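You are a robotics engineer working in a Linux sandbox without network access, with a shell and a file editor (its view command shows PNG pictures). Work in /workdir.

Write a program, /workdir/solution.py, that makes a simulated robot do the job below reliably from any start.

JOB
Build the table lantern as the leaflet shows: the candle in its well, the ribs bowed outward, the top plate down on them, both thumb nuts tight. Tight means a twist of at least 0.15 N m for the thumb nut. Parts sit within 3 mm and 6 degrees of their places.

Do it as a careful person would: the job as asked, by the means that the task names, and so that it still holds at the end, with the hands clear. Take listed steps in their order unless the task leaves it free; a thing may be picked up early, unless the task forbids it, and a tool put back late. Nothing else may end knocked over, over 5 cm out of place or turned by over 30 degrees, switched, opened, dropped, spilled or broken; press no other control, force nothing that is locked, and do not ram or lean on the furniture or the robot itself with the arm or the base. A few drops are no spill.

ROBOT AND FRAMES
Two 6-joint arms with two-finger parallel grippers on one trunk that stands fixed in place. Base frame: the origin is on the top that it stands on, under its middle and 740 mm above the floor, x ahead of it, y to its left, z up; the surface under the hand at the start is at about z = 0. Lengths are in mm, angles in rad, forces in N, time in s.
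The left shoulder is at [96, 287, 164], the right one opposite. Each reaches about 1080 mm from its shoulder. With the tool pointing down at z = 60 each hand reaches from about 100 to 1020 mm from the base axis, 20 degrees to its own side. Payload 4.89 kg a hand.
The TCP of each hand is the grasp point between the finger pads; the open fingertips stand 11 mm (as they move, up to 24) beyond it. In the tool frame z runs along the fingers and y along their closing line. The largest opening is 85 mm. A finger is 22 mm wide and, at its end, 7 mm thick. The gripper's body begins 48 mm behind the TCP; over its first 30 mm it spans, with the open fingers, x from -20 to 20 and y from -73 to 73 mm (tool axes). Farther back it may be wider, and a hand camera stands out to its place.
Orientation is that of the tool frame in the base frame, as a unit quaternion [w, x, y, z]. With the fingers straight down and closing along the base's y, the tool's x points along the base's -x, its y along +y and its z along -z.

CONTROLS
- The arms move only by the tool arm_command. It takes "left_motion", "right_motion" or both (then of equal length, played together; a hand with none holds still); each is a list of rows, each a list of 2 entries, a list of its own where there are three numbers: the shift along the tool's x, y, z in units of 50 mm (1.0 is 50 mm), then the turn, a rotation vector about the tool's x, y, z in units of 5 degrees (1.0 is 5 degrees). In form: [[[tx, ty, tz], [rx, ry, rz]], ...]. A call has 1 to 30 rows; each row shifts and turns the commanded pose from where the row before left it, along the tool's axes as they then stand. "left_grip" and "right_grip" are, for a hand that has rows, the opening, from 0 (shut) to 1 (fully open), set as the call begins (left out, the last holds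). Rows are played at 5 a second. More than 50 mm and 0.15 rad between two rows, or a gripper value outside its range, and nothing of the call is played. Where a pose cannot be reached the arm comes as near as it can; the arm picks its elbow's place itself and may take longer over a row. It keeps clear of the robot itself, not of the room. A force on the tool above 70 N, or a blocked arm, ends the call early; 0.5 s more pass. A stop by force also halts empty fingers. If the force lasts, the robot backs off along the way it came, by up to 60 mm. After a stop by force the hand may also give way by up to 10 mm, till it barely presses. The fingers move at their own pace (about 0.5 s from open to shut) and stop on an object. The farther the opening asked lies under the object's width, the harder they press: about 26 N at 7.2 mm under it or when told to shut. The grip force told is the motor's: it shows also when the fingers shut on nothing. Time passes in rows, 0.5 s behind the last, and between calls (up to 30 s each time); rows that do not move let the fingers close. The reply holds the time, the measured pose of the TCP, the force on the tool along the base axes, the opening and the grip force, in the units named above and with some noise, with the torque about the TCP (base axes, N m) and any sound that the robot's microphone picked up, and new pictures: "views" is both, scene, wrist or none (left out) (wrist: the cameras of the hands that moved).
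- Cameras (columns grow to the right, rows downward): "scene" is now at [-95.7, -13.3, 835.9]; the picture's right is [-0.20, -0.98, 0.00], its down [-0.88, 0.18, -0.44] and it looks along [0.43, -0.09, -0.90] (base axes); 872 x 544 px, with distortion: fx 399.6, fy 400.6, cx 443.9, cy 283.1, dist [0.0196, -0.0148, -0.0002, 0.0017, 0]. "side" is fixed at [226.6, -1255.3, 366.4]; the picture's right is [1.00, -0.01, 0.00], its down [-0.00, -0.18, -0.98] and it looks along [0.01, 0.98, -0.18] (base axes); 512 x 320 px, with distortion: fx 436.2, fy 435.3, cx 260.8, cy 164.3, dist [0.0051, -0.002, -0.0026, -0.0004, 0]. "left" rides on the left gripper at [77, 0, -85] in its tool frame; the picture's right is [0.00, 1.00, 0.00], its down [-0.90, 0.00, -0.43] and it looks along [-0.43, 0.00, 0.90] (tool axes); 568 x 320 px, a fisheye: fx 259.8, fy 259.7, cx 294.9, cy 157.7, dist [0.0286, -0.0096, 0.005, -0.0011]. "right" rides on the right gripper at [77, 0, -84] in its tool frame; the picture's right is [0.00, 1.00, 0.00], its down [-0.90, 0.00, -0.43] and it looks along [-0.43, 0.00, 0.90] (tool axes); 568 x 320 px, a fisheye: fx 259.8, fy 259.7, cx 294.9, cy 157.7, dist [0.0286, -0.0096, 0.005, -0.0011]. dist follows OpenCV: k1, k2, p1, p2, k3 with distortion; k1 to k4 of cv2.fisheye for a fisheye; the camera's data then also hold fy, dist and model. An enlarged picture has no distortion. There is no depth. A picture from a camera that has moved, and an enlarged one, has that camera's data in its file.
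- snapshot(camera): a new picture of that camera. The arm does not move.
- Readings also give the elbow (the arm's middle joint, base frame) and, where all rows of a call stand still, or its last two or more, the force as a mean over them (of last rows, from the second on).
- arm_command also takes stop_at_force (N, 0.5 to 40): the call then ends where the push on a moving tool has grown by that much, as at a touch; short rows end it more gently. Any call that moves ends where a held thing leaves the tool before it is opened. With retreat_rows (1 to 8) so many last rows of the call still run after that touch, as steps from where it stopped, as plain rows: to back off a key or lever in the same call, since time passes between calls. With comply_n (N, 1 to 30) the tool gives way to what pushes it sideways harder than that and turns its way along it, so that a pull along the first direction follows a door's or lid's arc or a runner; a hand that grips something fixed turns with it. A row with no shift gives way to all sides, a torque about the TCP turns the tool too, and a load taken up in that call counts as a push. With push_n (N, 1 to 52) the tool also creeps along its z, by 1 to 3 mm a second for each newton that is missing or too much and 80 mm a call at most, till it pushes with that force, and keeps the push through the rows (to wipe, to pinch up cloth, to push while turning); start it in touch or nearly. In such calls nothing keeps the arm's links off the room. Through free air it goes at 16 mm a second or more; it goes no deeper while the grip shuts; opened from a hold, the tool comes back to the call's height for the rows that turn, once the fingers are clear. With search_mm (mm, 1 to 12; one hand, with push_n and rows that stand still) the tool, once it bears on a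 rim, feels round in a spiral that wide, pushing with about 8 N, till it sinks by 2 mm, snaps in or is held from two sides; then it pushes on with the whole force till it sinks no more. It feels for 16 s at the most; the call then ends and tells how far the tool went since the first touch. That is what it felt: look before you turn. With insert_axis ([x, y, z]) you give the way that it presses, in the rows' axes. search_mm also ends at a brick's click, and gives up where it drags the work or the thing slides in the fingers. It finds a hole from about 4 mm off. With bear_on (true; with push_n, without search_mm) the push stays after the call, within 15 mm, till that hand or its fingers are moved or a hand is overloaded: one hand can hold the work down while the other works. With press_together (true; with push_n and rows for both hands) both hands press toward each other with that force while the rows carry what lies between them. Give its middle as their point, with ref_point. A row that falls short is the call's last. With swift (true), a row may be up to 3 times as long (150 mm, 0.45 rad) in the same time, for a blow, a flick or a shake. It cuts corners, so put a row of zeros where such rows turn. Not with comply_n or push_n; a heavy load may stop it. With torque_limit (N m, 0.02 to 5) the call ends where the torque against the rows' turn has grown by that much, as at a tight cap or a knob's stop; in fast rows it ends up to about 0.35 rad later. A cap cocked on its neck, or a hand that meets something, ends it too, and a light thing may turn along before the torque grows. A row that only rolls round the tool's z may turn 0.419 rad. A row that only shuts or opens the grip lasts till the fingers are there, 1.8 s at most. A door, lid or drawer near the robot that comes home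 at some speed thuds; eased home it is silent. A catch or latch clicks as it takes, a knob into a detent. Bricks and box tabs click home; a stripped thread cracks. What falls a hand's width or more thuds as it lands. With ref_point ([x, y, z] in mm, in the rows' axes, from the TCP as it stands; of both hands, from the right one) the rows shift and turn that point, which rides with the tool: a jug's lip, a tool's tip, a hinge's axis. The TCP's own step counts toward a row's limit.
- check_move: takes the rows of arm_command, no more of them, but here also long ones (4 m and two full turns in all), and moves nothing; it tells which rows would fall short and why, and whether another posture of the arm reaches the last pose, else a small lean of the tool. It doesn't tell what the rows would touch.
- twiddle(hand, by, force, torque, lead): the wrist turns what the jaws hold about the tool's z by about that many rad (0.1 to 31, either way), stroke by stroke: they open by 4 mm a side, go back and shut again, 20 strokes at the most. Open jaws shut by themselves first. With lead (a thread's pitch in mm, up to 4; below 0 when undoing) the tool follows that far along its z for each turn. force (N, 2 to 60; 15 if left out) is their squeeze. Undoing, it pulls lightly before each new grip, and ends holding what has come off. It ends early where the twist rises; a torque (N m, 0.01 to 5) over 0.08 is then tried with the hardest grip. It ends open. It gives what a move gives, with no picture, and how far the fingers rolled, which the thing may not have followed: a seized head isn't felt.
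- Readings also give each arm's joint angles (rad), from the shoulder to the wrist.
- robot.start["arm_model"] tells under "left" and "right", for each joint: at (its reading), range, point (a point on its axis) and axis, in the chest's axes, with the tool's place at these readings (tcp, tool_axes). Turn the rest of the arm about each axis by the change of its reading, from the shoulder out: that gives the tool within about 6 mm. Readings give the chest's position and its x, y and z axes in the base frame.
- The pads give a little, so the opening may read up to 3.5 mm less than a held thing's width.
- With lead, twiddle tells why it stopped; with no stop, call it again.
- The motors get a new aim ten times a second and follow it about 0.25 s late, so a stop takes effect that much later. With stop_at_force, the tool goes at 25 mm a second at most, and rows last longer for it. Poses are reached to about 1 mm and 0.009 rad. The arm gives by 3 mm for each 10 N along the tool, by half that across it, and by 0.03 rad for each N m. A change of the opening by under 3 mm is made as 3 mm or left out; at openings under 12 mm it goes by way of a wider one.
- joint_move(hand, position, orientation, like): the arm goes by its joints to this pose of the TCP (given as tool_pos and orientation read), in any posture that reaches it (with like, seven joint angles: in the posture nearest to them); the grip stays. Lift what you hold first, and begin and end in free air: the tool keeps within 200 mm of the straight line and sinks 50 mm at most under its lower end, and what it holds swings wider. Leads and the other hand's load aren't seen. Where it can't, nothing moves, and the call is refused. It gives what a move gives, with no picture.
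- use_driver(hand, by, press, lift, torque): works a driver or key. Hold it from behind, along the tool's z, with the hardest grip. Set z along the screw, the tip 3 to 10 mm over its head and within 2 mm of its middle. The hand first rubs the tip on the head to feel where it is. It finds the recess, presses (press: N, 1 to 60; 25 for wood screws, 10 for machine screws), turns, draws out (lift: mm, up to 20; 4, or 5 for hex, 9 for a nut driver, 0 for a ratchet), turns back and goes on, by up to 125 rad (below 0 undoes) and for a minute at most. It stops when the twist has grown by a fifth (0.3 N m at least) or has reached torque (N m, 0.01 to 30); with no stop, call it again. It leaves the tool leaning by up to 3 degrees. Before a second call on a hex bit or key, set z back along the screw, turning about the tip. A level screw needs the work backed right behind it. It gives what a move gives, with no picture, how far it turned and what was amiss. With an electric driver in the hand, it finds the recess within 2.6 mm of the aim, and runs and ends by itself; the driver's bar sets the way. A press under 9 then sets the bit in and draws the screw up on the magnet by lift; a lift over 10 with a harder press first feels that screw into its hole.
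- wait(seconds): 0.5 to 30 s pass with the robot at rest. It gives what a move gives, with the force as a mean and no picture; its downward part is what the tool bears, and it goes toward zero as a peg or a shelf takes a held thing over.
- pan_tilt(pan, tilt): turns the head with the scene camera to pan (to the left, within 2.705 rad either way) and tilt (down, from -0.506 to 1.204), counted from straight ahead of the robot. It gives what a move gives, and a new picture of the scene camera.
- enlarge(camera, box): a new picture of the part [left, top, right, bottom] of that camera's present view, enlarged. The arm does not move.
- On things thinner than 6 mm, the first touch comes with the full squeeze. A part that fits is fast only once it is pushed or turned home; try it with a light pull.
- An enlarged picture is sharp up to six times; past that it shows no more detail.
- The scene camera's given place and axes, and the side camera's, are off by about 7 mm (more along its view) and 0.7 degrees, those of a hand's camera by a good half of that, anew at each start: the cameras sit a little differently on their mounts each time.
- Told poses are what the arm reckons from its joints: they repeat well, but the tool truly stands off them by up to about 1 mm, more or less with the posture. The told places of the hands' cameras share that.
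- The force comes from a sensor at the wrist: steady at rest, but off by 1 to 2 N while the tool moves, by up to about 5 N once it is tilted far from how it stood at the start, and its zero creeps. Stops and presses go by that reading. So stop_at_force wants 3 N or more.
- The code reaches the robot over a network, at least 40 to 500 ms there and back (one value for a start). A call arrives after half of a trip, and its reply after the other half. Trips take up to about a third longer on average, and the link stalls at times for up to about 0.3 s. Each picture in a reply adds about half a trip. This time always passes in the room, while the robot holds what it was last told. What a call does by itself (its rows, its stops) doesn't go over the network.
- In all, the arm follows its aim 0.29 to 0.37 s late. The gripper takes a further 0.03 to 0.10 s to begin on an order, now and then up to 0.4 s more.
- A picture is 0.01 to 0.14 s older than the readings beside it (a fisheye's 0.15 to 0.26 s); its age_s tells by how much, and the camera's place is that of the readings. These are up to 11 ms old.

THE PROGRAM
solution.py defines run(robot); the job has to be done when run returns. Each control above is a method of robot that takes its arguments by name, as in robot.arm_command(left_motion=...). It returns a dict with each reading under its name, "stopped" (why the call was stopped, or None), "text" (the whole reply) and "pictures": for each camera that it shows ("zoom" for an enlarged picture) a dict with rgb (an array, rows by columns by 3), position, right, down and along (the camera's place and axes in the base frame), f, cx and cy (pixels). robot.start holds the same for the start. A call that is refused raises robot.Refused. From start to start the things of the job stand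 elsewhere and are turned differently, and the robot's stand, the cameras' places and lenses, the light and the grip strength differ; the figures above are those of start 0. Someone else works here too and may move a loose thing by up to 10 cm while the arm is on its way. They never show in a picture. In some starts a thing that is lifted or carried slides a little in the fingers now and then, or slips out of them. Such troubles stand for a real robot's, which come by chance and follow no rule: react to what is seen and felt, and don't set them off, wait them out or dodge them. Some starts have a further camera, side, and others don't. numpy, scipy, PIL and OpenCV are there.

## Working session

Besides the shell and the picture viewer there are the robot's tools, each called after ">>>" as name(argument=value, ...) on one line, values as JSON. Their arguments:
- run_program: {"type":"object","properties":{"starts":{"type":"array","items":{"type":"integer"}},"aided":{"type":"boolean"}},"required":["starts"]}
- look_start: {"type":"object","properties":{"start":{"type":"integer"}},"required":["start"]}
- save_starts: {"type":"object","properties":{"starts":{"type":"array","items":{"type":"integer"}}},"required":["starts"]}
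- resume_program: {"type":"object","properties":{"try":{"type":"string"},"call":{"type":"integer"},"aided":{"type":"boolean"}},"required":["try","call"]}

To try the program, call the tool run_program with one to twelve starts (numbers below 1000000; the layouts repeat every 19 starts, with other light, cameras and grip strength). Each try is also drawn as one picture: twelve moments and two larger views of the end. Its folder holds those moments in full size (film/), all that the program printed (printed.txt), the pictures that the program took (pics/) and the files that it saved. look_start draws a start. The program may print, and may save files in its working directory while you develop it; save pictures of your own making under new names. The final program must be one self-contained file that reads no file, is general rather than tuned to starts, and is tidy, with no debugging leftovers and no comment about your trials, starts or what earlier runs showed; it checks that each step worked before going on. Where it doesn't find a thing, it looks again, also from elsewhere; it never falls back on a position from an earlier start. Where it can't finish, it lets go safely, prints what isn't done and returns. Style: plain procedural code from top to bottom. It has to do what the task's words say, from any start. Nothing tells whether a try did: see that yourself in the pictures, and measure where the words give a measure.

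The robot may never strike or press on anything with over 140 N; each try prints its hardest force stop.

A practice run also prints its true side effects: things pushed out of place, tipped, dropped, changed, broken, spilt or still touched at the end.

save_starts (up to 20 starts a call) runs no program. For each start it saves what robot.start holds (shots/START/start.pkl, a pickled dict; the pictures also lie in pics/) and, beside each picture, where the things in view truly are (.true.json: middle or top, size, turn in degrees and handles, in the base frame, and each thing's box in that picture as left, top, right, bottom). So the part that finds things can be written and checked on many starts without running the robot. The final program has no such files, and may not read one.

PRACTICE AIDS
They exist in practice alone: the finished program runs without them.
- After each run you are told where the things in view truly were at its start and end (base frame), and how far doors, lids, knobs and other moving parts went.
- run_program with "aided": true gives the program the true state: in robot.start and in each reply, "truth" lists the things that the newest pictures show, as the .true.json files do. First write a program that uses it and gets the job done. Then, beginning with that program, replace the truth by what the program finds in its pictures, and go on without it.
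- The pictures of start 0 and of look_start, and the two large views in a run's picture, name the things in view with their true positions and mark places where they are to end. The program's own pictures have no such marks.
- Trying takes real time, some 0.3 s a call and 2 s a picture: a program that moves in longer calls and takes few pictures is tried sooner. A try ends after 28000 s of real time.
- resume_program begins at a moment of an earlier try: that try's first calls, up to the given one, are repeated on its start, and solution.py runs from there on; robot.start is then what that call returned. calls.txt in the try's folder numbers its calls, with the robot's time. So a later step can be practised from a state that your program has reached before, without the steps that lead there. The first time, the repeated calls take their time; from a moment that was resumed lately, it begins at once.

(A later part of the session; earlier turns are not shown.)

View /workdir/tmp/a.png

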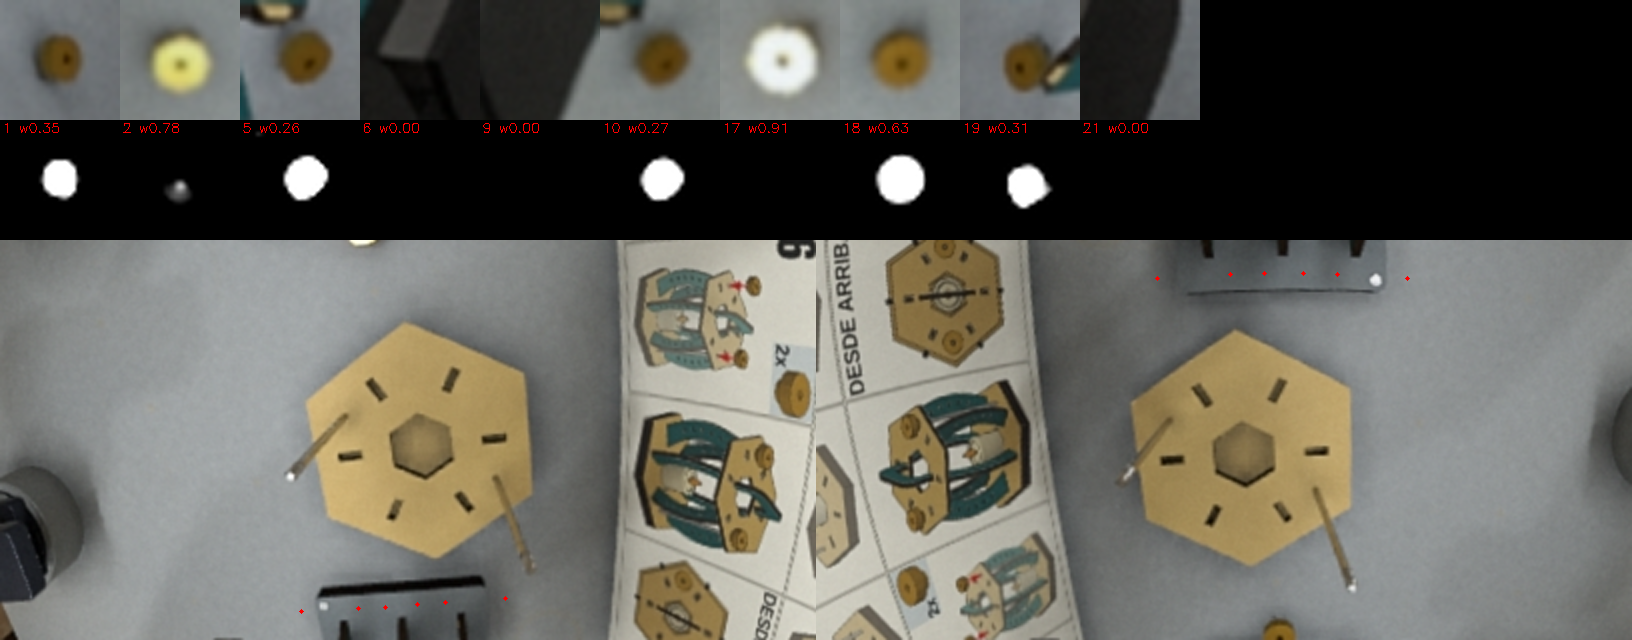

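```bash
cd /workdir && wc -l src/*.py dev/*.py && cat src/p1_arm.py
```

```text
   439 src/p1_arm.py
   144 src/p2_parts.py
   317 src/p3_see.py
   249 src/p4_look.py
   454 src/p5_do.py
    94 dev/debug.py
    28 dev/e1.py
    26 dev/e2.py
    24 dev/e3.py
    30 dev/e4.py
    34 dev/e5.py
    34 dev/e6.py
    32 dev/e7.py
    24 dev/e8.py
    14 dev/e9.py
    25 dev/fake.py
    72 dev/fit0.py
     8 dev/fits.py
    10 dev/geo1.py
    11 dev/geo2.py
    16 dev/geo3.py
    71 dev/lib0.py
    14 dev/mkstate.py
    15 dev/mont.py
    26 dev/off.py
    18 dev/plan.py
    16 dev/rect.py
     6 dev/state.py
    11 dev/t1.py
    14 dev/t2.py
    21 dev/t3.py
    21 dev/t4.py
    17 dev/t5.py
    27 dev/t6.py
    29 dev/t_maps.py
    45 dev/t_wp.py
    40 dev/x1.py
    36 dev/x2.py
    18 dev/x3.py
    85 dev/x4.py
     8 dev/x5.py
     7 dev/x6.py
    49 dev/x7.py
  2679 total
"""Builds the table lantern: candle, six ribs, top plate, two thumb nuts.

Lengths are in mm and angles in rad. A pose is a 4 x 4 matrix in the base frame.
"""
import cv2
import numpy as np
from scipy.spatial.distance import cdist
from scipy.spatial.transform import Rotation

HANDS = ('left', 'right')
OTHER = {'left': 'right', 'right': 'left'}
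UP = np.array([0, 0, 1.0])
DOWN = np.diag([-1.0, 1.0, -1.0, 1.0])
STILL = [[[0, 0, 0], [0, 0, 0]]]

readings = {}   # the robot's newest readings
arms = {}       # per hand: the arm's shape, commanded pose, opening, camera and load
things = {}     # per part: its kind and its pose, as last seen
room = {}       # the walls and whatever else stays put
dice = np.random.default_rng(0)


class Trouble(Exception):
    """A step did not go as it should."""


# ---------------------------------------------------------------- poses

def shift(x=0.0, y=0.0, z=0.0):
    pose = np.eye(4)
    pose[:3, 3] = x, y, z
    return pose


def turn(x=0.0, y=0.0, z=0.0):
    pose = np.eye(4)
    pose[:3, :3] = Rotation.from_rotvec([x, y, z]).as_matrix()
    return pose


def above(pose, height):
    return shift(z=height) @ pose


def behind(pose, distance):
    return pose @ shift(z=-distance)


def inverse(pose):
    return np.linalg.inv(pose)


def apply(pose, points):
    return np.asarray(points) @ pose[:3, :3].T + pose[:3, 3]


def unit(vectors):
    return vectors / (np.linalg.norm(vectors, axis=-1, keepdims=True) + 1e-12)


def rotvec(pose):
    return Rotation.from_matrix(pose[..., :3, :3]).as_rotvec()


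def yaw_of(pose):
    return np.arctan2(pose[1, 0], pose[0, 0])


def apart(a, b):
    """Distance and angle between two poses."""
    return np.linalg.norm(a[:3, 3] - b[:3, 3]), np.linalg.norm(rotvec(inverse(a) @ b))


def straight(a, b, step):
    """Poses from a (left out) to b along a line, at most step apart."""
    distance, angle = apart(a, b)
    count = max(1, int(np.ceil(max(distance / step, angle / min(0.14, step / 150)))))
    spin, way = rotvec(inverse(a) @ b), b[:3, 3] - a[:3, 3]
    return [shift(*way * k / count) @ a @ turn(*spin * k / count) for k in range(1, count + 1)]


# ---------------------------------------------------------------- the arms' shape

def arm_shape(start, hand):
    """Link lengths and joint ranges, from the robot's own model."""
    model = start['arm_model'][hand]
    points, axes = np.array(model['point']), np.array(model['axis'])
    in_plane = points - np.outer((points - points[0]) @ axes[1], axes[1])
    return dict(foot=points[0] + start['chest position'], side=np.sign(axes[0][2]),
                upper=np.linalg.norm(in_plane[3] - in_plane[1]),
                fore=np.linalg.norm(in_plane[4] - in_plane[3]),
                offset=(points[5] - points[0]) @ axes[1],
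                wrist=abs((points[6] - points[5]) @ axes[5]),
                tool=abs((model['tcp'] - points[5]) @ axes[6]),
                range=np.delete(np.array(model['range']), 2, 0))


def joints_for(hand, poses):
    """The six joint angles for each pose; the elbow is straight where it is out of reach."""
    arm = arms[hand]
    poses = np.reshape(poses, (-1, 4, 4))
    x, z = poses[:, :3, 0], poses[:, :3, 2]
    wrist = poses[:, :3, 3] - arm['tool'] * z - arm['foot']
    sine = arm['offset'] / np.hypot(*wrist[:, :2].T)
    heading = np.arctan2(wrist[:, 1], wrist[:, 0]) - np.arcsin(sine.clip(-1, 1))
    ahead = np.c_[np.cos(heading), np.sin(heading), 0 * heading]
    across = np.cross(UP, ahead)
    link = unit(np.cross(z, across))
    reach = wrist - arm['wrist'] * link
    out, up = (reach * ahead).sum(1), reach[:, 2]
    cosine = (out**2 + up**2 - arm['upper']**2 - arm['fore']**2) / (2 * arm['upper'] * arm['fore'])
    elbow = np.arccos(cosine.clip(-1, 1)) * (abs(sine) < 0.95)
    lean = np.arctan2(out, up) - np.arctan2(arm['fore'] * np.sin(elbow), arm['upper'] + arm['fore'] * np.cos(elbow))
    pitch = lean + elbow + np.arctan2(link[:, 2], (link * ahead).sum(1))
    swing = np.arccos((arm['side'] * (z * across).sum(1)).clip(-1, 1))
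    roll = np.arctan2(-(x * np.cross(z, link)).sum(1), -(x * link).sum(1))
    return np.c_[arm['side'] * heading, lean, elbow, pitch, swing, arm['side'] * roll]


def joints_now(hand):
    return joints_for(hand, arms[hand]['aim'])[0]


def posture(hand, joints):
    """The tool's poses and the arm's links (end, end, radius) at these joint angles."""
    arm = arms[hand]
    heading, lean, elbow, pitch, swing, roll = np.reshape(joints, (-1, 6)).T[..., None]
    side = arm['side']
    ahead = np.hstack([np.cos(heading), side * np.sin(heading), 0 * heading])
    inward = side * np.cross(UP, ahead)
    foot = arm['foot'] + 0 * ahead
    bend = foot + arm['upper'] * (np.sin(lean) * ahead + np.cos(lean) * UP)
    end = bend + arm['fore'] * (np.sin(lean + elbow) * ahead + np.cos(lean + elbow) * UP)
    link = np.cos(lean + elbow - pitch) * ahead - np.sin(lean + elbow - pitch) * UP
    z = np.cos(swing) * inward + side * np.sin(swing) * np.cross(inward, link)
    x = -np.cos(roll) * link - side * np.sin(roll) * np.cross(z, link)
    knuckle = end + abs(arm['offset']) * inward
    wrist = knuckle + arm['wrist'] * link
    poses = np.tile(np.eye(4), (len(z), 1, 1))
    poses[:, :3] = np.stack([x, np.cross(z, x), z, wrist + arm['tool'] * z], axis=2)
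    links = [(foot - 130 * UP, foot + 15 * UP, 76), (foot, foot + 160 * inward, 68),
             (foot + 138 * inward, bend + 138 * inward, 60), (bend + 160 * inward, bend, 66),
             (bend + 7 * inward, end + 7 * inward, 52), (end - 20 * inward, knuckle, 48),
             (knuckle - 30 * link, wrist, 48), (wrist - 30 * z, wrist + (arm['tool'] - 165) * z, 44)]
    return poses, links


def finger_tip(width):
    """How far the fingertips stand beyond the TCP at this opening."""
    return np.sqrt(57.5**2 - (width / 2 - 5.7)**2) - 33.0


def hand_boxes(width):
    """The fingers (8), knuckles (6), body and camera (4) as boxes (low corner, high corner) in the tool frame."""
    face, tip = width / 2, finger_tip(width)
    knee = tip - 44.5
    finger = np.array([[[-11, face, knee + 5], [11, face + 7, tip]],
                       [[-7.5, face, knee], [7.5, face + 13.5, tip - 6]],
                       [[-14.5, face, knee - 13], [14.5, face + 20, knee + 4]],
                       [[-14, face, knee - 13], [14, face + 32, knee - 1]],
                       [[-14, 0, knee - 28], [14, face / 2 + 52, knee - 13]],
                       [[-14, 0, -95], [14, face / 4 + 64, knee - 28]],
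                       [[-19.5, 0, -90], [19.5, max(face + 14, 20), knee - 8]]])
    mirrored = np.sort(finger * [1, -1, 1], axis=1)
    body = [[[-58, -18, -170], [38, 18, -77]], [[-29, -29, -170], [29, 29, -85]], [[-18, -41, -170], [18, 41, -85]],
            [[30, -20, -115], [100, 20, -76]]]
    return np.vstack([finger[:4], mirrored[:4], finger[4:], mirrored[4:], body])


# ---------------------------------------------------------------- keeping clear

def beads(a, b, radius, step):
    """Balls (x, y, z, radius) strung from a to b."""
    count = int(np.linalg.norm(np.subtract(b, a)) / step) + 2
    return np.c_[np.linspace(a, b, count), np.full(count, radius)]


def placed(pose, balls):
    return np.c_[apply(pose, balls[:, :3]), balls[:, 3]]


def arm_balls(hand, joints):
    """An arm with its hand, as balls."""
    poses, links = posture(hand, joints)
    face = arms[hand]['width'] / 2
    balls = [beads(a[0], b[0], radius + 15, 30) for a, b, radius in links]
    palm = [beads([0, -45, -65], [0, 45, -65], 42, 30), beads([0, 0, -110], [0, 0, -140], 58, 30), beads([0, 0, -95], [78, 0, -95], 40, 30)]
    fingers = [beads([0, side * (face + 2), 10], [0, side * (face + 17), -30], 20, 12) for side in (-1, 1)]
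    return np.vstack(balls + [placed(poses[0], np.vstack(palm + fingers))])


def obstacles(hand, other_at=None, skip=()):
    """All that this hand's arm has to keep clear of, as balls; of the other arm just the foot, unless its joints are given."""
    other, foot = OTHER[hand], arms[OTHER[hand]]['foot']
    balls = [*room['fixed'].values(), beads(foot - 130 * UP, foot + 15 * UP, 90, 30) if other_at is None else arm_balls(other, other_at)]
    return np.vstack(balls + [placed(thing['pose'], BALLS[thing['kind']]) for name, thing in things.items()
                              if name not in skip and name != arms[hand]['load']])


def link_gap(a, b, points):
    """Distances from points (n or 1, m, 3) to the segments from a to b (n, 3)."""
    way, to = (b - a)[:, None], points - a[:, None]
    along = np.clip((to * way).sum(2) / (way * way).sum(2), 0, 1)
    return np.linalg.norm(to - along[..., None] * way, axis=2)


def clearance(hand, joints, balls, width, load=None):
    """For each posture, the room that the hand, its load (balls in the tool frame) and the arm have to spare."""
    joints = np.reshape(joints, (-1, 6))
    low, high = arms[hand]['range'].T
    leeway = np.c_[joints - low, high - joints, (joints[:, 2] - 0.15) / 3, 1.35 - abs(joints[:, 4] - np.pi / 2)].min(1)
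    valid = leeway > 0
    result = np.where(valid, 200 * leeway - 10, -1000)
    if not valid.any():
        return result
    poses, links = posture(hand, joints[valid])
    boxes = hand_boxes(width)
    corners = np.array([[box[i, 0], box[j, 1], box[k, 2], 0] for box in boxes for i, j, k in np.ndindex(2, 2, 2)])
    outer = corners if load is None else np.vstack([corners, load])
    points = outer[:, :3] @ poses[:, :3, :3].transpose(0, 2, 1) + poses[:, None, :3, 3]
    gaps = [8 * (points[..., 2] - outer[:, 3] - room['floor']).min(1), (room['walls'] - points[..., :2]).min((1, 2)) - 15]
    for index, (a, b, radius) in enumerate(links):
        if index > 0:
            gaps.append((link_gap(a, b, balls[None, :, :3]) - balls[:, 3]).min(1) - radius - 5)
            gaps.append((room['walls'] - np.maximum(a, b)[:, :2]).min(1) - radius - 10)
            gaps.append(np.minimum(a, b)[:, 2] - radius - 10)
        if index < 5:
            gaps.append((link_gap(a, b, points) - outer[:, 3]).min(1) - radius - 15)
        if index < 3:
            gaps += [link_gap(a, b, np.stack([c, d], 1)).min(1) - radius - size - 10 for c, d, size in links[5:]]
    gaps = np.min(gaps, axis=0)
    for index, pose in enumerate(poses):
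        near = placed(inverse(pose), balls)
        near = near[np.linalg.norm(near[:, :3], axis=1) - near[:, 3] < 190]
        if len(near):
            outside = np.maximum(boxes[:, None, 0] - near[:, :3], near[:, :3] - boxes[:, None, 1])
            distance = np.linalg.norm(np.maximum(outside, 0), axis=2) + np.minimum(outside.max(2), 0)
            gaps[index] = min(gaps[index], (distance - near[:, 3]).min())
            if load is not None:
                distance = np.linalg.norm(load[:, None, :3] - near[:, :3], axis=2)
                gaps[index] = min(gaps[index], (distance - near[:, 3] - load[:, 3:]).min())
    result[valid] = np.minimum(result[valid], gaps)
    return result


def load_balls(hand):
    """What the hand carries, as balls in the tool frame, with room for it to slide down in the fingers."""
    name = arms[hand]['load']
    if name is None:
        return None
    balls = placed(arms[hand]['hold'], BALLS[things[name]['kind']][::2])
    return np.vstack([balls, balls[1::2] + [*arms[hand]['aim'][2, :3] * -25, 0]])


def sweep(hand, a, b, step):
    """Postures along the straight joint move from a (left out) to b, the tool going at most step (or a row's turn) between them."""
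    poses = posture(hand, np.linspace(a, b, 60))[0]
    lengths = np.linalg.norm(np.diff(poses[:, :3, 3], axis=0), axis=1) / step
    angles = np.linalg.norm(rotvec(inverse(poses[:-1]) @ poses[1:]), axis=1) / 0.14
    gone = np.r_[0, np.cumsum(np.maximum(np.maximum(lengths, angles), abs(b - a).max() / 59 / 0.2) + 1e-9)]
    shares = np.interp(np.linspace(0, gone[-1], int(gone[-1]) + 2), gone, np.linspace(0, 1, 60))
    return a + shares[1:, None] * (b - a)


def find_route(hand, goal, balls, width, margin=12.0):
    """Postures that lead from where the arm is to the goal pose without touching anything, or None."""
    arm, load = arms[hand], load_balls(hand)
    ends = joints_for(hand, [arm['aim'], goal])
    spare = clearance(hand, ends, balls, width, load)
    if spare[1] < 0:
        return None
    needed = max(min(margin, spare.min() - 1), -25)
    known = {}

    def free(a, b):
        key = (a.tobytes(), b.tobytes())
        if key not in known:
            postures = sweep(hand, a, b, 15)[::-1]
            known[key] = all(clearance(hand, postures[k::4], balls, width, load).min(initial=needed) >= needed for k in (0, 2, 1, 3))
        return known[key]

    def raised(pose, height):
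        return shift(z=max(0, height - pose[2, 3])) @ pose

    routes = [[ends[0], *joints_for(hand, [raised(arm['aim'], height), raised(goal, height)]), ends[1]]
              for height in (0, 120, 200, 260, 330, 400, 480)]
    for route in routes:
        if all(free(a, b) for a, b in zip(route, route[1:])):
            return route
    exits = [[route[k] for route in routes if free(ends[k - 1], route[k])] for k in (1, 2)]
    for attempt in range(300 if all(exits) else 0):
        first, last = (options[dice.integers(len(options))] for options in exits)
        via = first + dice.random() * (last - first) + dice.normal(size=6) * [0.5, 0.4, 0.5, 0, 0, 0.5]
        via[3] = via[1] + via[2] + (first + last)[1:4] @ [-0.5, -0.5, 0.5]
        if clearance(hand, via, balls, width, load)[0] >= needed and free(first, via) and free(via, last):
            return [ends[0], first, via, last, ends[1]]
    return find_route(hand, goal, balls, width, 3.0) if needed > 3 else None


def plan(hand, goal, later=(), width=None, alone=False):
    """Routes (hand, postures) that bring this hand to the goal and leave it room for later poses; or None.
    The other arm first makes way if it has to, unless this hand is to move alone."""
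    other, width = OTHER[hand], width or arms[hand]['width']
    joints, now = joints_for(hand, [arms[hand]['aim'], goal, *later]), joints_now(other)
    needed = [np.vstack([arm_balls(hand, each) for each in postures]) for postures in (joints[1:], np.linspace(*joints[:2], 5)[:-1])]

    def gaps(park):
        balls = arm_balls(other, park)
        return np.array([(cdist(balls[:, :3], mine[:, :3]) - balls[:, 3:] - mine[:, 3]).min() for mine in needed])

    parks, in_the_way = now[None], obstacles(other, joints[0])
    if not alone and gaps(now).min() < 40:
        parks = np.array([[heading, lean, elbow, lean + elbow, np.pi / 2, np.clip(now[5], -1.5, 1.5)]
                          for heading in np.arange(-2.0, 2.01, 0.2)
                          for lean, elbow in ((0.1, 1.3), (0.05, 0.8), (-0.25, 1.5), (-0.3, 0.9), (-0.6, 1.5), (0.4, 0.5))])
        parks = np.vstack([now, parks[clearance(other, parks, in_the_way, arms[other]['width'], load_balls(other)) > 10]])
    merits = np.array([np.minimum(gaps(park), 70) @ [1, 0.5] - 12 * abs(park - now)[:3].sum() for park in parks])
    for index in np.argsort(-merits)[:5]:
        park = parks[index]
        if clearance(hand, joints[1:], arm_balls(other, park), width).min() > (-5 if alone else 0):
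            aside = find_route(other, posture(other, park)[0][0], in_the_way, arms[other]['width']) if index else []
            route = aside is not None and find_route(hand, goal, obstacles(hand, park), width)
            if route:
                return [(other, aside), (hand, route)]
    return None


def rooms_at(hand, poses, width, rises=(0,), backs=(), skip=(), load=None):
    """For each tool pose, the least clearance at these distances above and behind it, given that the other arm can make way."""
    poses, balls = np.reshape(poses, (-1, 4, 4)), obstacles(hand, None, skip)
    spare = np.full(len(poses), 1000.0)
    for moved in [above(poses, rise) for rise in rises] + [behind(poses, back) for back in backs]:
        open_ = spare > -5
        spare[open_] = np.minimum(spare[open_], clearance(hand, joints_for(hand, moved[open_]), balls, width, load))
    return spare


def effort(hand, poses):
    """How far the arm's joints are from each pose."""
    return abs(joints_for(hand, poses) - joints_now(hand)) @ [2, 1, 1, 0, 1, 0.5]


# ---------------------------------------------------------------- moving

def note(reply):
    readings.update({key: value for key, value in reply.items() if key != 'pictures'})
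    return reply


def tool_pose(hand):
    w, x, y, z = readings[hand + '_orientation']
    pose = shift(*readings[hand + '_tool_pos'])
    pose[:3, :3] = Rotation.from_quat([x, y, z, w]).as_matrix()
    return pose


def follow(hand):
    """Corrects the commanded pose from the readings where the arm has ended up off it, and keeps track of the load."""
    arm, aim, told = arms[hand], arms[hand]['aim'], tool_pose(hand)
    distance, angle = apart(aim, told)
    if distance > 1.5:
        aim[:3, 3] = told[:3, 3]
    if angle > 0.012:
        aim[:3, :3] = told[:3, :3]
    if arm['load']:
        things[arm['load']]['pose'] = told @ arm['hold']


def play(robot, hand, poses, **options):
    """Leads the tool through the poses. Returns why it was stopped, or None."""
    arm = arms[hand]
    whole = np.array([arm['aim'], *poses])
    for first in range(0, len(poses), 30):
        chain = whole[first:first + 31]
        steps = inverse(chain[:-1]) @ chain[1:]
        rows = [[(step[:3, 3] / 50).tolist(), (np.degrees(rotvec(step)) / 5).tolist()] for step in steps]
        reply = note(robot.arm_command(**{hand + '_motion': rows}, **options))
        arm['aim'] = chain[-1].copy()
        follow(hand)
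        if arm['load'] and 'left the tool' in (reply['stopped'] or ''):
            raise Trouble(f'the {arm["load"]} has slipped out of the fingers')
        if reply['stopped']:
            return reply['stopped']
    return None


def slide(robot, hand, goal, step=40, **options):
    """Moves the tool to the goal in a straight line. Returns why it was stopped, or None."""
    return play(robot, hand, [*straight(arms[hand]['aim'], goal, step), goal], **options)


def wrist_roll(hand, poses):
    """Where the wrist's last joint stands at these poses, counted clockwise as seen from behind the tool."""
    return arms[hand]['side'] * joints_for(hand, poses)[:, 5]


def roll(robot, hand, to, step=0.4, **options):
    """Turns the tool about its own axis till the wrist's last joint stands there. Returns why it was stopped, or None."""
    angle = to - wrist_roll(hand, arms[hand]['aim'])[0]
    count = int(abs(angle) / step) + 1
    rows = [[[0, 0, 0], [0, 0, np.degrees(angle / count) / 5]]] * count
    reply = note(robot.arm_command(**{hand + '_motion': rows + STILL}, **options))
    arms[hand]['aim'] = arms[hand]['aim'] @ turn(z=angle)
    follow(hand)
    return reply['stopped']


def set_fingers(robot, hand, width):
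    note(robot.arm_command(**{hand + '_motion': STILL * 2, hand + '_grip': width / 85}))
    arms[hand]['width'] = max(readings[hand + '_width'], 0.0)
    follow(hand)


def drive(robot, routes):
    """Takes the arms along their routes, one after the other."""
    for hand, route in routes:
        legs = [posture(hand, sweep(hand, a, b, 45))[0] for a, b in zip(route, route[1:]) if abs(a - b).max() > 1e-6]
        if legs:
            stopped = play(robot, hand, [pose for leg in legs for pose in (*leg, leg[-1])])
            distance, angle = apart(tool_pose(hand), legs[-1][-1])
            if stopped or distance > 8 or angle > 0.03:
                raise Trouble(f'the {hand} arm did not get there: {stopped}')


def go(robot, hand, goal, later=(), alone=False):
    """Takes the tool to the goal pose by a free way."""
    routes = plan(hand, goal, later, alone=alone)
    if routes is None:
        raise Trouble(f'the {hand} arm has no free way')
    drive(robot, routes)


def rise(robot, hand, height, step=25):
    """Lifts the hand straight up by this much, or as far as it has room."""
    arm = arms[hand]
    poses = np.array([arm['aim'], *straight(arm['aim'], above(arm['aim'], height), step)])
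    spare = clearance(hand, joints_for(hand, poses), obstacles(hand, joints_now(OTHER[hand])), arm['width'])
    count = np.cumprod(spare > min(spare[0], 2) - 2).sum()
    play(robot, hand, [*poses[1:count], poses[count - 1]])
```

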